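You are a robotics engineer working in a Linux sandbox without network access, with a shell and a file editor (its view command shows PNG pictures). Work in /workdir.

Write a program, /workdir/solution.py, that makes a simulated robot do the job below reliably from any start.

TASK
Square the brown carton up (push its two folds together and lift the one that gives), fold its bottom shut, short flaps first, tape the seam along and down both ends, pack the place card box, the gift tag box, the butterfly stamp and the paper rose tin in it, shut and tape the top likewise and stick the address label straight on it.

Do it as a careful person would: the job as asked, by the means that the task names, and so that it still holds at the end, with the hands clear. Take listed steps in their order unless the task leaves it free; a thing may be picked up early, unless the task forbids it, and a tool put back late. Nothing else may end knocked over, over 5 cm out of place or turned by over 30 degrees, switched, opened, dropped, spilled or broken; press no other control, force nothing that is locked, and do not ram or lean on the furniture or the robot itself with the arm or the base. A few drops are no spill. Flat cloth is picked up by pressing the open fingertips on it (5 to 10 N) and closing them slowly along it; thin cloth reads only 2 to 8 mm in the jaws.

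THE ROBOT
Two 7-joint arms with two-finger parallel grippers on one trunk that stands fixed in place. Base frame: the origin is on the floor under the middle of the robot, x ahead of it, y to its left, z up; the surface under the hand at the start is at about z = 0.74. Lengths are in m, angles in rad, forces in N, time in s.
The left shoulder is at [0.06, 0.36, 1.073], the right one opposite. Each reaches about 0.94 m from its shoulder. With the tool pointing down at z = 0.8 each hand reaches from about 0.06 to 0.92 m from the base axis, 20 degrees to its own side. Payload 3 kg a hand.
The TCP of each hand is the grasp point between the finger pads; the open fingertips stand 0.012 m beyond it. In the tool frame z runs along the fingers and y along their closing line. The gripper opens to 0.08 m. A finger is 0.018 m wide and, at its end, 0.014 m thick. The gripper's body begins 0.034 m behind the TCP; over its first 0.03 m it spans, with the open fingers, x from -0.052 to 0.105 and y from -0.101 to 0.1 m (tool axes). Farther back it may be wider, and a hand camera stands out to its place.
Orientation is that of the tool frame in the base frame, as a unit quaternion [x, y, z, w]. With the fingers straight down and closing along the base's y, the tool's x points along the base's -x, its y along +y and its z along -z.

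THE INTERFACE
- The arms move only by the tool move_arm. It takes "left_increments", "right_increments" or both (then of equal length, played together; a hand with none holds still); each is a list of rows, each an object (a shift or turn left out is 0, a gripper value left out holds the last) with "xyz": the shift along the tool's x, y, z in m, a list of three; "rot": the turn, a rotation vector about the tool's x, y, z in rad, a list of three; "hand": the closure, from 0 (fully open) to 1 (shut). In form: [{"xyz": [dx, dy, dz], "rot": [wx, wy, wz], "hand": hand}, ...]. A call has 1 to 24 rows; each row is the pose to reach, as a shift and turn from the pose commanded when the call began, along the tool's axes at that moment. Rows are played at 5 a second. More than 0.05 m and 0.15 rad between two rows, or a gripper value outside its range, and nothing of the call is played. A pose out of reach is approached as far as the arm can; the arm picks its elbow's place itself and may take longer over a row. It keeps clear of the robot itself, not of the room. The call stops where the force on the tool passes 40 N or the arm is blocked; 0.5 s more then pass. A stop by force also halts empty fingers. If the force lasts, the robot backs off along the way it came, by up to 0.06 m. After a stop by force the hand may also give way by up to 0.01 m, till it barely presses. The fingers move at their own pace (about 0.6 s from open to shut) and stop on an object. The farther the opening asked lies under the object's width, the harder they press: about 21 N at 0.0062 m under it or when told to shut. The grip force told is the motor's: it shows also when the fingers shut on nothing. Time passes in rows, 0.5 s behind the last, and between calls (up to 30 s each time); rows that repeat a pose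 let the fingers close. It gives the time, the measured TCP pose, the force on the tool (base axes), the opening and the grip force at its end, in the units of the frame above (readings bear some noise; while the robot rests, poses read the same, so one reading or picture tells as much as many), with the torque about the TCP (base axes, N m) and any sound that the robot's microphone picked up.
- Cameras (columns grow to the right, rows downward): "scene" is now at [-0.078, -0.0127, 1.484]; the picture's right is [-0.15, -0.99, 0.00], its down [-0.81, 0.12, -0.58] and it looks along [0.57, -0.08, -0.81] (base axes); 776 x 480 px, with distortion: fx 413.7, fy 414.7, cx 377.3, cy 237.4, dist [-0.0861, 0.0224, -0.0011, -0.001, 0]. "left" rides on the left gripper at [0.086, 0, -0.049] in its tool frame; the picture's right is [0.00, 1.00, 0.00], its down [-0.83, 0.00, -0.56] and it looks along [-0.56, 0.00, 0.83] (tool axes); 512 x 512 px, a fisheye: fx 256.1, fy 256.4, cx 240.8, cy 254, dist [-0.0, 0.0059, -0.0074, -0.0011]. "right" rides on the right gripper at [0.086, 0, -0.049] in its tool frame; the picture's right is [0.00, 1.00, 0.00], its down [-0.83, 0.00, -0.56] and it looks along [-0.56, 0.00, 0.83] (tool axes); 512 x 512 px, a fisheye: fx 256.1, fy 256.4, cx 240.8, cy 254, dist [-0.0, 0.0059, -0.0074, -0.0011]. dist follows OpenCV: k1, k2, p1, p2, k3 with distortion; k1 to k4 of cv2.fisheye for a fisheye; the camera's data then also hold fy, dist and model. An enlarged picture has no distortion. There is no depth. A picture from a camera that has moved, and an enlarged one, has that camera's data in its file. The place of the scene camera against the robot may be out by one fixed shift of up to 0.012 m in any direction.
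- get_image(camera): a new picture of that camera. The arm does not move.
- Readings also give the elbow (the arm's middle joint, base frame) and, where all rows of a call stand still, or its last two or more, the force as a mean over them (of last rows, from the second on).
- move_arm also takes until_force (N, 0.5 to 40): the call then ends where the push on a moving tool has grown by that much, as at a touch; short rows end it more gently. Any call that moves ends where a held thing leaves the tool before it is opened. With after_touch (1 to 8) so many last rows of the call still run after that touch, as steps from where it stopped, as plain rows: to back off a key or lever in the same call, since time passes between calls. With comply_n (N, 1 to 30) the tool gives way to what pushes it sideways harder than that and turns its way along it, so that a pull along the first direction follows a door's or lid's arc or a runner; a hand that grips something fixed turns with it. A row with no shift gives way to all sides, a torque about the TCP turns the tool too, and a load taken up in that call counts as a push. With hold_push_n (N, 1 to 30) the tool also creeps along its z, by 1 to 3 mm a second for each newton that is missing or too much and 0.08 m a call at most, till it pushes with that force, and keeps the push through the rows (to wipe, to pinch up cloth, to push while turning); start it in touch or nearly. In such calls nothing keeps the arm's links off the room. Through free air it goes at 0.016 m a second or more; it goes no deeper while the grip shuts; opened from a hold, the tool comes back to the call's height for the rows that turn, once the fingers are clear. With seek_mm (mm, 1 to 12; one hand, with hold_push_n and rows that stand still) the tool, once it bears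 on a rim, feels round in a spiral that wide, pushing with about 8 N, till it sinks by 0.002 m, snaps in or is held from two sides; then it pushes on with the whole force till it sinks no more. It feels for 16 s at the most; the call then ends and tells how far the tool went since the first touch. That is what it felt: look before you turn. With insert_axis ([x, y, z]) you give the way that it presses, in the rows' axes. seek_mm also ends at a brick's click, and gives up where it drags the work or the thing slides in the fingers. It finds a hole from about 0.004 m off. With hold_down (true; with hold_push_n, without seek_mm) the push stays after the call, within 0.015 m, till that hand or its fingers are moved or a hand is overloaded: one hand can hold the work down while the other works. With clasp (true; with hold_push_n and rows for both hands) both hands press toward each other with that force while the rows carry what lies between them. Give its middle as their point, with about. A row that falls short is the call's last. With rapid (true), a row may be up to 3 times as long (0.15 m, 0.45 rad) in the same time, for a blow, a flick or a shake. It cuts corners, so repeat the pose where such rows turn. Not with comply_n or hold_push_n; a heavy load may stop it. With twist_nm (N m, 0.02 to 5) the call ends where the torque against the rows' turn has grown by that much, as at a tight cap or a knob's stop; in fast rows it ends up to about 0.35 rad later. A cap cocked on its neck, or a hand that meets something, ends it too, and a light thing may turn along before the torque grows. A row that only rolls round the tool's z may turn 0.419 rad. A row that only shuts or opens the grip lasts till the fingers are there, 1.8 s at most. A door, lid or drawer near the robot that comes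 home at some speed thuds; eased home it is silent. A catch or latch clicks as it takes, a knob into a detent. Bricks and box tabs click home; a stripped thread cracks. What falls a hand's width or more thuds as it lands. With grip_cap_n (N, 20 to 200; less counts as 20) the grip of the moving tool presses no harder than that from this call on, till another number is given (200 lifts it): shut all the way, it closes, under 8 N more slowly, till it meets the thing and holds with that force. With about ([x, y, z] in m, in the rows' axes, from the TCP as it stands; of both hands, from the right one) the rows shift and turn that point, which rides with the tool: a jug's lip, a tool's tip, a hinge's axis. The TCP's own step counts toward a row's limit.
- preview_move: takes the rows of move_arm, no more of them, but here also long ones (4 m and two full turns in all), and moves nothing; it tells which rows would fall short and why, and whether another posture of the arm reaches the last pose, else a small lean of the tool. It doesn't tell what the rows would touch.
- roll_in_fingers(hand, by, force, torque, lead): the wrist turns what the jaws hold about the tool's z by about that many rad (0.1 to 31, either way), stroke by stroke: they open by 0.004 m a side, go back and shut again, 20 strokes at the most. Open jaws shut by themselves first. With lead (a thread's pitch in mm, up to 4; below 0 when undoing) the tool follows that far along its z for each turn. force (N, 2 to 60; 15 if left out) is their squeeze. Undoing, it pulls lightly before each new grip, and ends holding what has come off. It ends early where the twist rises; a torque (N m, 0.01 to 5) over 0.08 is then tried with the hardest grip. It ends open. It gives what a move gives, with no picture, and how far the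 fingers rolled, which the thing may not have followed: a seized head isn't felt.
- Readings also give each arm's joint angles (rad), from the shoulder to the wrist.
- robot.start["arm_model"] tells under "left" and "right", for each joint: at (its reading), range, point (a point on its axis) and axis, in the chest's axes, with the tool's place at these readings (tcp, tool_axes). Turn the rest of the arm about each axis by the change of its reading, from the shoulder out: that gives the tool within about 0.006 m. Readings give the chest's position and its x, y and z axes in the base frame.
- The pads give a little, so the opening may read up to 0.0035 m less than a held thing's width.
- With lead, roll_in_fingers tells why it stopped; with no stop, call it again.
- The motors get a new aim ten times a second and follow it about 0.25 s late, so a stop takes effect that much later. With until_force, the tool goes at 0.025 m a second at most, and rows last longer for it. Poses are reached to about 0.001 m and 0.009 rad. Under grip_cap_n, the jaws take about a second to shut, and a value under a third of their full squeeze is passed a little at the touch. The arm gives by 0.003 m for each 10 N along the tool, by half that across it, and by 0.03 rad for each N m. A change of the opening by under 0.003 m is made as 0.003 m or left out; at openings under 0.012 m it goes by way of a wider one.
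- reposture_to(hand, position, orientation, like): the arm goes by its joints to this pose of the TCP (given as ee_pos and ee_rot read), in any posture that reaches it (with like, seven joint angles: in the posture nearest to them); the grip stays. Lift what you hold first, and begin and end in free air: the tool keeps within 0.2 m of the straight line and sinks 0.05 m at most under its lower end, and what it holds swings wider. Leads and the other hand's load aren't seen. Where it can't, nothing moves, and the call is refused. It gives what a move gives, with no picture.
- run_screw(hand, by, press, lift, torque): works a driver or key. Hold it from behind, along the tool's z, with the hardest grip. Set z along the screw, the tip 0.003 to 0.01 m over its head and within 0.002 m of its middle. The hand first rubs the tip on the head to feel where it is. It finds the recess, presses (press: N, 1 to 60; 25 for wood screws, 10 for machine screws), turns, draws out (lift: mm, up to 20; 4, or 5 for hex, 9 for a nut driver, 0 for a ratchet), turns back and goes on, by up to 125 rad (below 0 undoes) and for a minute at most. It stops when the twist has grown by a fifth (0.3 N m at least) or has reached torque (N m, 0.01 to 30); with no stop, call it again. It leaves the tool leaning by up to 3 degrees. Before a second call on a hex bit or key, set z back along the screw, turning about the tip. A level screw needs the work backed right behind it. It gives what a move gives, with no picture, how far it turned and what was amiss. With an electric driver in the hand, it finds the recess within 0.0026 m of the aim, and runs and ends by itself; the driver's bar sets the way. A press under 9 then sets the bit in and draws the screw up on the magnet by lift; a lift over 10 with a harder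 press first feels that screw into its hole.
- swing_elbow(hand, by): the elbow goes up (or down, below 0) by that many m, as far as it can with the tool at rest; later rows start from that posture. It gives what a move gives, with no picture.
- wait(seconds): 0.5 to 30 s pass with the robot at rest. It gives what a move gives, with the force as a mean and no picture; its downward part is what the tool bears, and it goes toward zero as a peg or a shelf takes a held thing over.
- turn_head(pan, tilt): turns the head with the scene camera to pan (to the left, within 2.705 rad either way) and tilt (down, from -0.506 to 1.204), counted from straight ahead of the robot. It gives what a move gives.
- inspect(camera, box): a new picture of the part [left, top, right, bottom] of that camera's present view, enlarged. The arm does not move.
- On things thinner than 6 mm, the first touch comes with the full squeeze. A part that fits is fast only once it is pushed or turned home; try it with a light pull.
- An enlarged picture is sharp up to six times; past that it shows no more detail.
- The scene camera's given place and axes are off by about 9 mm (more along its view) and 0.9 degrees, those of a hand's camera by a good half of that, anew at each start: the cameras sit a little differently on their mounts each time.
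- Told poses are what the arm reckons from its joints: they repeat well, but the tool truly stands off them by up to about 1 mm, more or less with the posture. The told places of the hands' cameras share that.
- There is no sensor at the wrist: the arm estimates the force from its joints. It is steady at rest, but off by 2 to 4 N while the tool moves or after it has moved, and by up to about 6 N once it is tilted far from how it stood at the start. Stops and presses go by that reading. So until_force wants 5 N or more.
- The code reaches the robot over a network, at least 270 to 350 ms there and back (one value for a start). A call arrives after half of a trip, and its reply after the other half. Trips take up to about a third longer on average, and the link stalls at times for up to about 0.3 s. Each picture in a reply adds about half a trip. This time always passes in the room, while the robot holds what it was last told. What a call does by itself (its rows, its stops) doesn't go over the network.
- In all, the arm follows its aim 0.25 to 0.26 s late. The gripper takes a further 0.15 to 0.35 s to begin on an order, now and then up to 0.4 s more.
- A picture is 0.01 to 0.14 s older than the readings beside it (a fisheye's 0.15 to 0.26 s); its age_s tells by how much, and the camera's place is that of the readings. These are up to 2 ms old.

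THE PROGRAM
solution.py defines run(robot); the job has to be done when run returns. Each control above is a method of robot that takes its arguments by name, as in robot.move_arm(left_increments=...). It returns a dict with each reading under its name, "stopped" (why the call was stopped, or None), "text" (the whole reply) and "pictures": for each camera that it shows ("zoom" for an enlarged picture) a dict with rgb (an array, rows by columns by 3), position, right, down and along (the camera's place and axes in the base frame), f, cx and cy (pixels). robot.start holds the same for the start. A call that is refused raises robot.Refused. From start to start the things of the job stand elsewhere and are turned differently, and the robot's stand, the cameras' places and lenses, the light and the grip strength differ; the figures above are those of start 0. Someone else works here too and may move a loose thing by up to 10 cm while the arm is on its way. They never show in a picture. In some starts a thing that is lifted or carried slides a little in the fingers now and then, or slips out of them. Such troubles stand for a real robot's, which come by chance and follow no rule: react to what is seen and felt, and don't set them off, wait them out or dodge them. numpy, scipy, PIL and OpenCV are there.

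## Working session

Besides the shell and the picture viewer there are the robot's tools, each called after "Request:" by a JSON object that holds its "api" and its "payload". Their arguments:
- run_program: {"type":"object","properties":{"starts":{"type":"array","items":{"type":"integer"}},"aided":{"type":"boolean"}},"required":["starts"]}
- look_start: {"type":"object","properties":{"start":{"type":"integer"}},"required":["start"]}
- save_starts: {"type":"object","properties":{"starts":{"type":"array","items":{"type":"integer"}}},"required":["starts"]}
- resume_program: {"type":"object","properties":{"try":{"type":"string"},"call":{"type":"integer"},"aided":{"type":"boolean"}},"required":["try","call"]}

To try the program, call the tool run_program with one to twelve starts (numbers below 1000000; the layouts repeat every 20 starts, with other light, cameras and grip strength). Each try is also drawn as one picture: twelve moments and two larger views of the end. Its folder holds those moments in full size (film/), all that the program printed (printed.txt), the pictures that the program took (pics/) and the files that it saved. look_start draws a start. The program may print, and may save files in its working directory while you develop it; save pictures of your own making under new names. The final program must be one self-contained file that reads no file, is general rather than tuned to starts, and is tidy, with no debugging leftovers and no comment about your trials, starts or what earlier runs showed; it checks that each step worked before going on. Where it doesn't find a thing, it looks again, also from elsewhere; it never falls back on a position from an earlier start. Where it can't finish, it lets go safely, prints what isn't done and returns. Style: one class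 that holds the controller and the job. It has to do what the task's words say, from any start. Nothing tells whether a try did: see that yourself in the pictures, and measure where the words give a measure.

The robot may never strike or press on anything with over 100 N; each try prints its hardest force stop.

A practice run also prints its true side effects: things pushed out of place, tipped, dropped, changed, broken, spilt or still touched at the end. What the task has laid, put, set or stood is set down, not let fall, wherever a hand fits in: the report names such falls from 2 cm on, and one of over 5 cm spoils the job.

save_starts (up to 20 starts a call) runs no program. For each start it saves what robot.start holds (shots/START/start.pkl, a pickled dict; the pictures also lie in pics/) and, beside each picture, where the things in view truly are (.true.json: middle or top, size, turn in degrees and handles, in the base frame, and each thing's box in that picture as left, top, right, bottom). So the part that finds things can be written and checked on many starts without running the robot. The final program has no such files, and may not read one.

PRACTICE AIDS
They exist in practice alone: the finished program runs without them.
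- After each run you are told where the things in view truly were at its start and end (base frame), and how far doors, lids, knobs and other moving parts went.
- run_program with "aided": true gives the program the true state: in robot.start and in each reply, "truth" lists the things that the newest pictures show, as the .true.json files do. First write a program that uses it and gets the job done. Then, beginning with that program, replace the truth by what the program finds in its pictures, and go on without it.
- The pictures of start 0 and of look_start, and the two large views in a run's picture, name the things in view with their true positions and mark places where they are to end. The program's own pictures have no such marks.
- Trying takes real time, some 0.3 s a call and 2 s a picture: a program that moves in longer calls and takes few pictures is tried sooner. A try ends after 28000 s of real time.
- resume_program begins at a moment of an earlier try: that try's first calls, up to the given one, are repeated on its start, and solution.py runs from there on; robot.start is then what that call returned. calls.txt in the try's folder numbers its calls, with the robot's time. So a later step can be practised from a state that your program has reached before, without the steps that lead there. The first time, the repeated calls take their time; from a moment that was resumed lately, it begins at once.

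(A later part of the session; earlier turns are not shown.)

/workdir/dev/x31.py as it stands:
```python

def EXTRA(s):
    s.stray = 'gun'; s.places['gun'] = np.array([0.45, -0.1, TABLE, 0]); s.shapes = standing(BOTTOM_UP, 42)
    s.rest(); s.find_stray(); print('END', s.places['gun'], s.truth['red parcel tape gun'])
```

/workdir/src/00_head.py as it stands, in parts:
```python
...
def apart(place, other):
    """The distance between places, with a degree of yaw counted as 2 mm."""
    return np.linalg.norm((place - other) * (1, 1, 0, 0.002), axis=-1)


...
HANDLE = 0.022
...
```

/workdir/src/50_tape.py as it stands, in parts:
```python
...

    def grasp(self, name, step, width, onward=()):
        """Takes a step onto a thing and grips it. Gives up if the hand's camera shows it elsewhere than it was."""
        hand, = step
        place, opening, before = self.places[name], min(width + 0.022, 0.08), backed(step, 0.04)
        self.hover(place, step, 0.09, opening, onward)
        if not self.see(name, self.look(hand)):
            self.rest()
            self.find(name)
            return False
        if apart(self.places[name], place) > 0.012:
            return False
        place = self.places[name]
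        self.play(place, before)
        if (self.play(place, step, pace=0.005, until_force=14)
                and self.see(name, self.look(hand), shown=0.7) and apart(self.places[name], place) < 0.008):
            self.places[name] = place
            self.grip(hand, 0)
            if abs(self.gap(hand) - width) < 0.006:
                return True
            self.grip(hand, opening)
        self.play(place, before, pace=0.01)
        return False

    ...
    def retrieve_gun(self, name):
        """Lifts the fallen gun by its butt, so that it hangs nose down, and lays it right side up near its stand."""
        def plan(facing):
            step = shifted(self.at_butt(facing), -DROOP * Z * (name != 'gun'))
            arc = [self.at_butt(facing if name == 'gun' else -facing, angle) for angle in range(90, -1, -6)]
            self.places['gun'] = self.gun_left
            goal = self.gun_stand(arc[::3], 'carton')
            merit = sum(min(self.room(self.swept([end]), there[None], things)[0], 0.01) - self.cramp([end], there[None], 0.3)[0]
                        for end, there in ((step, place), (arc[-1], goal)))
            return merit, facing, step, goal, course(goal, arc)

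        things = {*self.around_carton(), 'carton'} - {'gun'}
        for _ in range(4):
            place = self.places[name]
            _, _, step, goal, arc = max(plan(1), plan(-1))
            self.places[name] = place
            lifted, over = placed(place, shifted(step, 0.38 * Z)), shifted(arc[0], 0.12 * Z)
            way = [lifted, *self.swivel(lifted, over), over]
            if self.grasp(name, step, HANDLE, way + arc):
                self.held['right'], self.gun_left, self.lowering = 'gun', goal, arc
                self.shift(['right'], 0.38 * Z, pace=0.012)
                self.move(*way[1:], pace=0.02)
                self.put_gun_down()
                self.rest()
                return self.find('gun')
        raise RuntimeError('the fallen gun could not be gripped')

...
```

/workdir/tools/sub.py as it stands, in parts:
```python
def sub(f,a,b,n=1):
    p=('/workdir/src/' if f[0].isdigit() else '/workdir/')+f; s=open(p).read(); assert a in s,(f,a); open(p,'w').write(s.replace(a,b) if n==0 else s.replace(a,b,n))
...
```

Request:
{"api": "resume_program", "payload": {"try": "081_start42", "call": 123, "aided": true}}

```text
start 42: the program ran to its end; ended at 353 s after 28 calls; force stops 0; side effects: none; picture: runs/086_start42/film.png
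truly, at the start (base frame, m): brown carton middle [0.574, 0.091, 0.742], turned -74.0 degrees; place card box middle [0.564, 0.462, 0.762], turned -24.0 degrees; brown carton inside top [0.531, 0.079, 0.818], turned -74.0 degrees; gift tag box middle [0.651, 0.426, 0.76], turned -24.0 degrees; butterfly stamp middle [0.511, 0.341, 0.759], turned -19.0 degrees; paper rose tin middle [0.597, 0.303, 0.762], turned -24.0 degrees; address label middle [0.543, -0.468, 0.815], turned -89.0 degrees; brown carton back bottom flap middle [0.53, -0.078, 0.751], turned to 0.0 degrees (shut 90.0, open 0.0); brown carton back wall middle [0.616, -0.053, 0.751], turned to 178.0 degrees (shut 90.0, open 0.0); brown carton front bottom flap middle [0.489, 0.066, 0.742], turned to 0.0 degrees (shut 90.0, open 0.0); brown carton left bottom flap middle [0.483, 0.101, 0.748], turned to 0.0 degrees (shut 90.0, open 0.0); brown carton left wall middle [0.565, 0.125, 0.748], turned to 2.0 degrees (shut 90.0, open 0.0); brown carton back top flap middle [0.701, -0.029, 0.751], turned to 0.0 degrees (shut 90.0, open 0.0); order board middle [0.582, 0.386, 0.743], turned -24.0 degrees; red parcel tape gun middle [0.572, -0.292, 0.769], turned -2.0 degrees; brown carton front top flap middle [0.66, 0.115, 0.742], turned to 0.0 degrees (shut 90.0, open 0.0)
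truly, at the end (base frame, m): brown carton middle [0.451, 0.112, 0.866], turned -105.0 degrees; place card box middle [0.564, 0.462, 0.762], turned -24.0 degrees; brown carton inside top [0.525, 0.092, 0.911], turned -105.0 degrees; gift tag box middle [0.651, 0.426, 0.76], turned -24.0 degrees; butterfly stamp middle [0.511, 0.341, 0.759], turned -19.0 degrees; paper rose tin middle [0.597, 0.303, 0.762], turned -24.0 degrees; address label middle [0.543, -0.468, 0.815], turned -89.0 degrees; red parcel tape gun middle [0.39, -0.101, 0.767], turned 2.0 degrees; brown carton right wall middle [0.494, -0.019, 0.866], turned to 87.4 degrees (shut 90.0, open 0.0); brown carton right top flap middle [0.494, -0.018, 0.782], turned to 1.4 degrees (shut 90.0, open 0.0); brown carton right bottom flap middle [0.505, 0.017, 0.913], turned to 90.0 degrees (shut 90.0, open 0.0); brown carton front top flap middle [0.451, 0.112, 0.778], turned to 0.5 degrees (shut 90.0, open 0.0); brown carton front bottom flap middle [0.48, 0.104, 0.94], turned to 53.3 degrees (shut 90.0, open 0.0); brown carton left bottom flap middle [0.542, 0.16, 0.912], turned to 91.4 degrees (shut 90.0, open 0.0); brown carton left wall middle [0.554, 0.196, 0.866], turned to 87.4 degrees (shut 90.0, open 0.0); order board middle [0.582, 0.386, 0.743], turned -24.0 degrees
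truly, parts that move: brown carton back bottom flap turns from 90 (shut) to 0 (open) degrees: 0 at the start, 0 to 53.3 on the way, 53.3 at the end; brown carton back wall turns from 90 (shut) to 0 (open) degrees: 178 at the start, 92.6 to 178 on the way, 92.6 at the end; brown carton front bottom flap turns from 90 (shut) to 0 (open) degrees: 0 at the start, 0 to 53.3 on the way, 53.3 at the end; brown carton left bottom flap turns from 90 (shut) to 0 (open) degrees: 0 at the start, 0 to 91.4 on the way, 91.4 at the end; brown carton left wall turns from 90 (shut) to 0 (open) degrees: 2 at the start, 2 to 87.4 on the way, 87.4 at the end; brown carton back top flap turns from 90 (shut) to 0 (open) degrees: 0 at the start, 0 to 0 on the way, 0 at the end; brown carton front top flap turns from 90 (shut) to 0 (open) degrees: 0 at the start, 0 to 0.5 on the way, 0.5 at the end; brown carton left top flap turns from 90 (shut) to 0 (open) degrees: 0 at the start, 0 to 0 on the way, 0 at the end
```

```bash
cd /workdir; cat runs/086_start42/log.txt | sed 's/  */ /g' | cut -c1-190 | head -30
```

```text
 #91 see upturned gun True score 0.94 moved [-0.6 -0.3 0.1] err upturn -175.6 224.1 3.4
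 #92 STRAIN retrieve_gun right 9.00 -> 1.35 (best 1.33) [-1. 1.2 2.1 2.6 -0.9 1.5 -1.5]
 #94 see upturned gun True score 0.68 moved [-2.8 -5.6 0. ] err upturn 3.6 -0.6 -0.6
 #97 see upturned gun True score 0.52 moved [22.5 1.6 0.1] err upturn 26.1 1.0 -0.5
 #100 STRAIN retrieve_gun right 1.39 -> 1.28 (best 1.33) [-1. 1.2 2.1 2.6 -0.9 1.5 -1.5]
 #102 see upturned gun True score 0.70 moved [-24.5 -1.5 -0.3] err upturn 1.6 -0.5 -0.8
 #104 STRAIN retrieve_gun right 9.00 -> 1.66 (best 1.65) [-0.9 1.3 2.1 2.6 -1. 1.6 -1.5]
 #106 see upturned gun True score 0.67 moved [2.2 0.3 0.2] err upturn 3.8 -0.2 -0.6
 #109 see upturned gun True score 0.51 moved [16.9 0.6 1.3] err upturn 20.7 0.4 0.7
 #112 STRAIN retrieve_gun right 1.50 -> 1.38 (best 1.38) [-1. 1.3 2.1 2.6 -1. 1.6 -1.5]
 #114 see upturned gun True score 0.70 moved [-19.1 -0.6 -1.5] err upturn 1.6 -0.2 -0.8
FAILED at call 114 RuntimeError('the fallen gun could not be gripped') ['EXTRA:1702', 'find_stray:632', 'retrieve_gun:1267']
left [0.6 0.4 1.08] [-0.3 -0.3 2.3] [-1.59 0.56 1.7 2.05 -0.6 1.24 0.35]
right [ 0.272 -0.089 0.849] [ 0.1 -0.8 1.3] [-0.92 1.19 1.52 2.77 -1.47 1.2 -1.36]
```

```bash
cd /workdir; python3 - <<'E'
exec(open('/workdir/tools/sub.py').read())
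sub('50_tape.py',"def grasp(self, name, step, width, onward=()):","def grasp(self, name, step, width, onward=(), tolerance=0.008):")
sub('50_tape.py',"apart(self.places[name], place) < 0.008)","apart(self.places[name], place) < tolerance)")
sub('50_tape.py',"self.grasp(name, step, HANDLE, way + arc)","self.grasp(name, step, HANDLE, way + arc, tolerance=0.035)")
E
python3 tools/build.py 4 4 -r 081_start42 -x dev/x31.py -v S,retrieve_gun,put_gun_down,carry,P,Q
```

```text
resume 081_start42 call 87
```

Request:
{"api": "resume_program", "payload": {"try": "081_start42", "call": 123, "aided": true}}

```text
start 42: the program ran to its end; ended at 340 s after 16 calls; force stops 0; side effects: oc gun is still touched; picture: runs/087_start42/film.png
truly, at the start (base frame, m): brown carton middle [0.574, 0.091, 0.742], turned -74.0 degrees; place card box middle [0.564, 0.462, 0.762], turned -24.0 degrees; brown carton inside top [0.531, 0.079, 0.818], turned -74.0 degrees; gift tag box middle [0.651, 0.426, 0.76], turned -24.0 degrees; butterfly stamp middle [0.511, 0.341, 0.759], turned -19.0 degrees; paper rose tin middle [0.597, 0.303, 0.762], turned -24.0 degrees; address label middle [0.543, -0.468, 0.815], turned -89.0 degrees; brown carton back bottom flap middle [0.53, -0.078, 0.751], turned to 0.0 degrees (shut 90.0, open 0.0); brown carton back wall middle [0.616, -0.053, 0.751], turned to 178.0 degrees (shut 90.0, open 0.0); brown carton front bottom flap middle [0.489, 0.066, 0.742], turned to 0.0 degrees (shut 90.0, open 0.0); brown carton left bottom flap middle [0.483, 0.101, 0.748], turned to 0.0 degrees (shut 90.0, open 0.0); brown carton left wall middle [0.565, 0.125, 0.748], turned to 2.0 degrees (shut 90.0, open 0.0); brown carton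 back top flap middle [0.701, -0.029, 0.751], turned to 0.0 degrees (shut 90.0, open 0.0); order board middle [0.582, 0.386, 0.743], turned -24.0 degrees; red parcel tape gun middle [0.572, -0.292, 0.769], turned -2.0 degrees; brown carton front top flap middle [0.66, 0.115, 0.742], turned to 0.0 degrees (shut 90.0, open 0.0)
truly, at the end (base frame, m): brown carton middle [0.451, 0.112, 0.866], turned -105.0 degrees; place card box middle [0.564, 0.462, 0.762], turned -24.0 degrees; brown carton inside top [0.525, 0.092, 0.911], turned -105.0 degrees; gift tag box middle [0.651, 0.426, 0.76], turned -24.0 degrees; butterfly stamp middle [0.511, 0.341, 0.759], turned -19.0 degrees; paper rose tin middle [0.597, 0.303, 0.762], turned -24.0 degrees; address label middle [0.543, -0.468, 0.815], turned -89.0 degrees; red parcel tape gun middle [0.657, -0.295, 1.045], turned -177.0 degrees; brown carton left bottom flap middle [0.542, 0.16, 0.912], turned to 91.4 degrees (shut 90.0, open 0.0); brown carton left wall middle [0.554, 0.196, 0.866], turned to 87.4 degrees (shut 90.0, open 0.0); order board middle [0.582, 0.386, 0.743], turned -24.0 degrees; brown carton front bottom flap middle [0.48, 0.104, 0.94], turned to 53.3 degrees (shut 90.0, open 0.0); brown carton back bottom flap middle [0.567, 0.073, 0.94], turned to 53.3 degrees (shut 90.0, open 0.0); brown carton left top flap middle [0.554, 0.196, 0.782], turned to 0.0 degrees (shut 90.0, open 0.0); brown carton back wall middle [0.597, 0.065, 0.866], turned to 92.6 degrees (shut 90.0, open 0.0); brown carton right bottom flap middle [0.505, 0.017, 0.913], turned to 90.0 degrees (shut 90.0, open 0.0)
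truly, parts that move: brown carton back bottom flap turns from 90 (shut) to 0 (open) degrees: 0 at the start, 0 to 53.3 on the way, 53.3 at the end; brown carton back wall turns from 90 (shut) to 0 (open) degrees: 178 at the start, 92.6 to 178 on the way, 92.6 at the end; brown carton front bottom flap turns from 90 (shut) to 0 (open) degrees: 0 at the start, 0 to 53.3 on the way, 53.3 at the end; brown carton left bottom flap turns from 90 (shut) to 0 (open) degrees: 0 at the start, 0 to 91.4 on the way, 91.4 at the end; brown carton left wall turns from 90 (shut) to 0 (open) degrees: 2 at the start, 2 to 87.4 on the way, 87.4 at the end; brown carton back top flap turns from 90 (shut) to 0 (open) degrees: 0 at the start, 0 to 0 on the way, 0 at the end; brown carton front top flap turns from 90 (shut) to 0 (open) degrees: 0 at the start, 0 to 0.5 on the way, 0.5 at the end; brown carton left top flap turns from 90 (shut) to 0 (open) degrees: 0 at the start, 0 to 0 on the way, 0 at the end
```

```bash
cd /workdir; cat runs/087_start42/log.txt | sed 's/  */ /g' | cut -c1-190 | head -30
```

```text
 #91 see upturned gun True score 0.94 moved [-0.6 -0.3 0.1] err upturn -175.6 224.1 3.4
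 #92 STRAIN retrieve_gun right 9.00 -> 1.35 (best 1.33) [-1. 1.2 2.1 2.6 -0.9 1.5 -1.5]
 #94 see upturned gun True score 0.63 moved [-2.8 -5.3 0. ] err upturn 3.6 -0.3 -0.6
 #97 see upturned gun True score 0.54 moved [22.2 0.6 1.1] err upturn 25.8 0.4 0.5
 #99 INHAND gun [93. 17. 97. 26. -0. 33.] tilt 136 gap 0.0220 retrieve_gun
 #99 retrieve_gun:1262 r[ 0.5 0.7 -4.3] 0.022 [-1. 1.2 2.2 2.7 -0.9 1.5 -1.4]
 #100 retrieve_gun:1262 r[-0.5 -0.1 -5. ] 0.022 [-1. 1.2 2.3 2.5 -0.7 1.7 -1.5]
 #101 INHAND gun [ 67. 18. 118. 17. 0. 39.] tilt 129 gap 0.0220 find_stray
 #101 retrieve_gun:1263 r[-2.6 -0.6 -3. ] 0.022 [-0.9 0.7 1.5 1.5 -0.6 1.6 -0. ]
 #102 INHAND gun [ 50. 17. 127. 11. -1. 41.] tilt 130 gap 0.0220 find_stray
 #102 retrieve_gun:1263 r[-0.6 0.1 -3.9] 0.022 [-0.2 1. 0.9 0.4 -0.6 2.1 0.2]
FAILED at call 102 RuntimeError('the right hand fell short of its pose') ['EXTRA:1702', 'find_stray:632', 'retrieve_gun:1263', 'move:338']
left [0.6 0.4 1.08] [0.6 0.5 2.6] [-1.58 0.56 1.7 2.04 -0.59 1.24 0.35]
right [ 0.739 -0.308 1.154] [-0.6 0.1 -3.9] [-0.16 0.96 0.86 0.45 -0.64 2.12 0.16]
```

```bash
cd /workdir; wc -l src/*; ls runs | tail -5; cat src/50_tape*
```

```text
  259 src/00_head.py
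  205 src/10_move.py
   83 src/20_see.py
  161 src/22_find.py
   65 src/25_room.py
  126 src/30_poses.py
  244 src/40_carton.py
  205 src/50_tape.py
   44 src/60_pack.py
   80 src/70_label.py
   72 src/90_run.py
 1544 total
083_start99
084_start42
085_start42
086_start42
087_start42
    # ------------------------------------------------------------------ the tape

    def grasp(self, name, step, width, onward=(), tolerance=0.008):
        """Takes a step onto a thing and grips it. Gives up if the hand's camera shows it elsewhere than it was."""
        hand, = step
        place, opening, before = self.places[name], min(width + 0.022, 0.08), backed(step, 0.04)
        self.hover(place, step, 0.09, opening, onward)
        if not self.see(name, self.look(hand)):
            self.rest()
            self.find(name)
            return False
        if apart(self.places[name], place) > 0.012:
            return False
        place = self.places[name]
        self.play(place, before)
        if (self.play(place, step, pace=0.005, until_force=14)
                and self.see(name, self.look(hand), shown=0.7) and apart(self.places[name], place) < tolerance):
            self.places[name] = place
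            self.grip(hand, 0)
            if abs(self.gap(hand) - width) < 0.006:
                return True
            self.grip(hand, opening)
        self.play(place, before, pace=0.01)
        return False

    def gun_stand(self, steps, *others, home=None, work=np.zeros((0, 4))):
        """The nearest place for the gun, or the one nearest to home, with room for steps on it and for other work."""
        gun, things = self.places['gun'], {*self.around_carton(), *others} - {'gun'}
        places = self.grid(gun, np.arange(-26, 27) * 0.005, np.arange(-16, 17) * 0.005, np.arange(-2, 3) * 6)
        outline = np.vstack([block(*part[:4], 0, count=3) for part in BULK['gun']])
        room = np.min([self.room_to_slide(outline, gun, places, things), self.room(self.swept(steps), places, things),
                       self.room(self.beads(disc(0, 0, 0.02, 0)), places, ['table edge']),
                       self.room_left('gun', places, work)], axis=0)
        way = apart(places, gun)
        strain = 0.05 * way + self.cramp(steps, places, GUN_SPAN) / 4
        merit = np.minimum(room, 0.012) - (strain if home is None else apart(places, home) / 5)
        return gun if merit[way.argmin()] > merit.max() - 0.004 else places[merit.argmax()]

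    def grasp_gun(self, step, onward):
        gripped = self.grasp('gun', step, HANDLE, onward)
        if gripped and apart(self.places['gun'], self.gun_left) > 0.025:
            self.gun_home = self.places['gun']  # someone else has put it there
        return gripped

    def slide_gun(self, choose):
        """Slides the gun over the table to the place that choose gives, unless it is there."""
        for _ in range(6):
            goal, step = choose(), self.on_handle()
            if apart(goal, self.places['gun']) == 0:
                return
            if self.grasp_gun(step, [placed(goal, step)]):
                self.play(goal, step, pace=0.006)
                self.grip('right', 2 * HANDLE)
                self.places['gun'] = self.gun_left = goal
                self.shift(['right'], 0.03 * Z)
                return
        raise RuntimeError('the gun could not be moved')

    def over_gun(self, place, other):
        """The lowest step over the gun's place from which it can swing to another step and meet nothing."""
        (point, attitude), things = self.at_gun(*GUN_HELD)['right'], set(self.around_carton()) - {'gun'}
        corners = np.vstack([block(*part[:4], z, count=3)[:, :3] for part in BULK['gun'] for z in (0, part[4])])
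        balls = np.vstack([self.beads(attitude.inv().apply(corners - point)), HAND])
        for height in (0.12, 0.16, 0.2, 0.24):
            step = placed(place, {'right': (point + height * Z, attitude)})
            way = [{'right': blend(step['right'], other['right'], share)} for share in np.linspace(0, 1, 11)]
            if self.room(self.swept(way, balls), np.zeros((1, 4)), things)[0] > 0.025:
                break
        return step

    def take_gun(self, onward):
        """Picks the gun up and carries it to the first of the steps that it is to take."""
        step = self.at_gun(*GUN_HELD)
        for _ in range(6):
            self.slide_gun(lambda: self.gun_stand([step], 'site', 'carton'))
            place = self.places['gun']
            back = [self.over_gun(place, onward[-1]), placed(place, step)]
            if self.grasp_gun(step, [self.over_gun(place, onward[0]), *onward, *back]):
                self.held['right'], self.gun_left = 'gun', self.places['gun']
                self.shift(['right'], 0.04 * Z, pace=0.008)
                return self.move(self.over_gun(self.places['gun'], onward[0]), onward[0])
        raise RuntimeError('the gun could not be gripped')

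    def put_gun_down(self):
        place, step = self.gun_left, self.at_gun(*GUN_HELD)
        if self.lowering:
            self.carry('right', shifted(self.lowering[0], 0.12 * Z), shifted(self.lowering[0], 0.02 * Z))
            self.move(shifted(self.lowering[0], -0.015 * Z), pace=0.003, until_force=7)
            self.move(*self.lowering[1:], pace=0.012)
        else:
            self.carry('right', self.over_gun(place, self.aim), placed(place, shifted(step, 0.04 * Z)))
            self.play(place, shifted(step, 0.008 * Z), pace=0.008)
            self.play(place, shifted(step, -0.002 * Z), pace=0.002, until_force=14)
        del self.held['right']
        self.places['gun'], self.lowering = place, None
        self.grip('right', 2 * HANDLE)
        self.move(backed({'right': self.aim['right']}, 0.06), pace=0.02)

    def retrieve_gun(self, name):
        """Lifts the fallen gun by its butt, so that it hangs nose down, and lays it right side up near its stand."""
        def plan(facing):
            step = shifted(self.at_butt(facing), -DROOP * Z * (name != 'gun'))
            arc = [self.at_butt(facing if name == 'gun' else -facing, angle) for angle in range(90, -1, -6)]
            self.places['gun'] = self.gun_left
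            goal = self.gun_stand(arc[::3], 'carton')
            merit = sum(min(self.room(self.swept([end]), there[None], things)[0], 0.01) - self.cramp([end], there[None], 0.3)[0]
                        for end, there in ((step, place), (arc[-1], goal)))
            return merit, facing, step, goal, course(goal, arc)

        things = {*self.around_carton(), 'carton'} - {'gun'}
        for _ in range(4):
            place = self.places[name]
            _, _, step, goal, arc = max(plan(1), plan(-1))
            self.places[name] = place
            lifted, over = placed(place, shifted(step, 0.38 * Z)), shifted(arc[0], 0.12 * Z)
            way = [lifted, *self.swivel(lifted, over), over]
            if self.grasp(name, step, HANDLE, way + arc, tolerance=0.035):
                self.held['right'], self.gun_left, self.lowering = 'gun', goal, arc
                self.shift(['right'], 0.38 * Z, pace=0.012)
                self.move(*way[1:], pace=0.02)
                self.put_gun_down()
                self.rest()
                return self.find('gun')
        raise RuntimeError('the fallen gun could not be gripped')

    @staticmethod
    def swivel(start, end):
        """Steps between two of the right hand, which points down, that turn it the way round that its wrist allows."""
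        (point, attitude), (goal, _) = start['right'], end['right']
        first, last = (np.degrees(np.arctan2(*step['right'][1].apply(X)[1::-1])) for step in (start, end))
        angle = wrap(last - 280) - wrap(first - 280)
        return [{'right': (point + share * (goal - point), turn(Z, share * angle) * attitude)} for share in (0.33, 0.67)]

    def tidy_gun(self):
        """Brings the gun back to where it belongs."""
        for _ in range(2):
            if apart(self.find('gun'), self.gun_home) > 0.025:
                self.slide_gun(lambda: self.gun_stand([self.on_handle()], 'carton', home=self.gun_home))
                self.rest()

    def hold_shut(self, mid):
        """Presses the long flaps down with the left hand, on the half of the seam that is not taped next."""
        top = mid + LID
        place = self.approach('carton', self.on_seam(top), 0.11, 0.08)
        self.play(place, self.on_seam(top + 0.06), pace=0.012)
        self.play(place, self.on_seam(top + 0.008), pace=0.005, gap=0.06)
        self.held['left'], self.shapes = 'flaps', standing(mid, 90)
        self.see('carton', self.look('scene', place), 0.03, shown=0.5)
        self.shapes = standing(mid, 42) + standing(mid, 90)

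    def release_flaps(self):
        del self.held['left']
        self.shift(['left'], 0.06 * Z, pace=0.01)

    def stroke(self, top):
        """Rolls tape from the middle of the seam to its right end and on down the end wall."""
        def steps(*rows):
            return [placed(place, self.with_roller(along, top + height, lean)) for along, height, lean in rows]

        def roll(*rows, pace):
            self.move(*steps(*rows), pace=pace)

        place = self.places['carton']
        self.take_gun(steps((0.17, 0.08, 45), (-0.012, 0.04, 30), (-0.012, 0, 30), (0.111, 0, 50), (0.125, 0, 80),
                            (0.118, -0.06, 80), (0.21, 0.04, 55)))
        roll((-0.012, 0.04, 30), pace=0.045)
        roll((-0.012, 0.017, 30), pace=0.006)
        level = 0.017 - self.press('right', -Z, 7.5, 0.025)
        roll((0.04, level, 35), (0.08, level, 43), (0.111, level, 50), pace=0.01)
        roll((0.119, level + 0.001, 65), (0.125, level, 80), (0.129, level - 0.004, 80), (0.129, level - 0.011, 80), pace=0.004)
        wall = 0.129 - self.press('right', heading(place[3] + 90), 6, 0.022)
        roll((wall, level - 0.06, 80), (wall, level - 0.06, 80), (wall + 0.01, level - 0.06, 80), pace=0.005)
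        roll((0.17, -0.03, 72), (0.21, 0.04, 55), pace=0.02)

    def taped(self, top):
        """Whether the tape, which is redder than the card, covers the right half of the seam and runs down the end."""
        self.hover(self.places['carton'], {'right': (np.array([0, -0.15, top]), frame(-Z, -Y))}, 0.1, 0.08)
        picture = self.look('right')
        if not self.see('carton', picture):
            return False
        red, green, _ = np.moveaxis(cv2.GaussianBlur(picture['rgb'].astype(np.float32), (0, 0), 1) / picture['white'], 2, 0)
        redness = np.log((red + 0.02) / (green + 0.02))
        line = np.array([(0, -y, top) for y in np.arange(0, 0.106, 0.005)]
                        + [(0, -END, top - depth) for depth in np.arange(0.012, 0.046, 0.004)])
        tints = {x: self.sample(picture, redness, spot(self.places['carton'], line + x * X)) for x in (-0.042, -0.011, 0.011, 0.042)}
        lead = np.minimum(tints[-0.011] - tints[-0.042], tints[0.011] - tints[0.042])
        return median_filter(lead, 3).min() > 0.06

    def tape_half(self, mid):
        for _ in range(3):
            if self.taped(mid + LID):
                return self.leave(self.places['carton'], standing(mid, 90), 0)
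            self.rest()
            self.hold_shut(mid)
            self.stroke(mid + LID)
            self.put_gun_down()
            self.release_flaps()
            self.rest(['left'])
        raise RuntimeError('the tape does not hold')

    def taping(self, mid):
        """The arm can roll tape toward the right only, so the carton is turned for the second half of the seam."""
        return (lambda: self.tape_half(mid), lambda: self.turn_on(mid, 1, 100, -80),
                lambda: self.turn_on(mid, -1, 0, 0), lambda: self.tape_half(mid))
```

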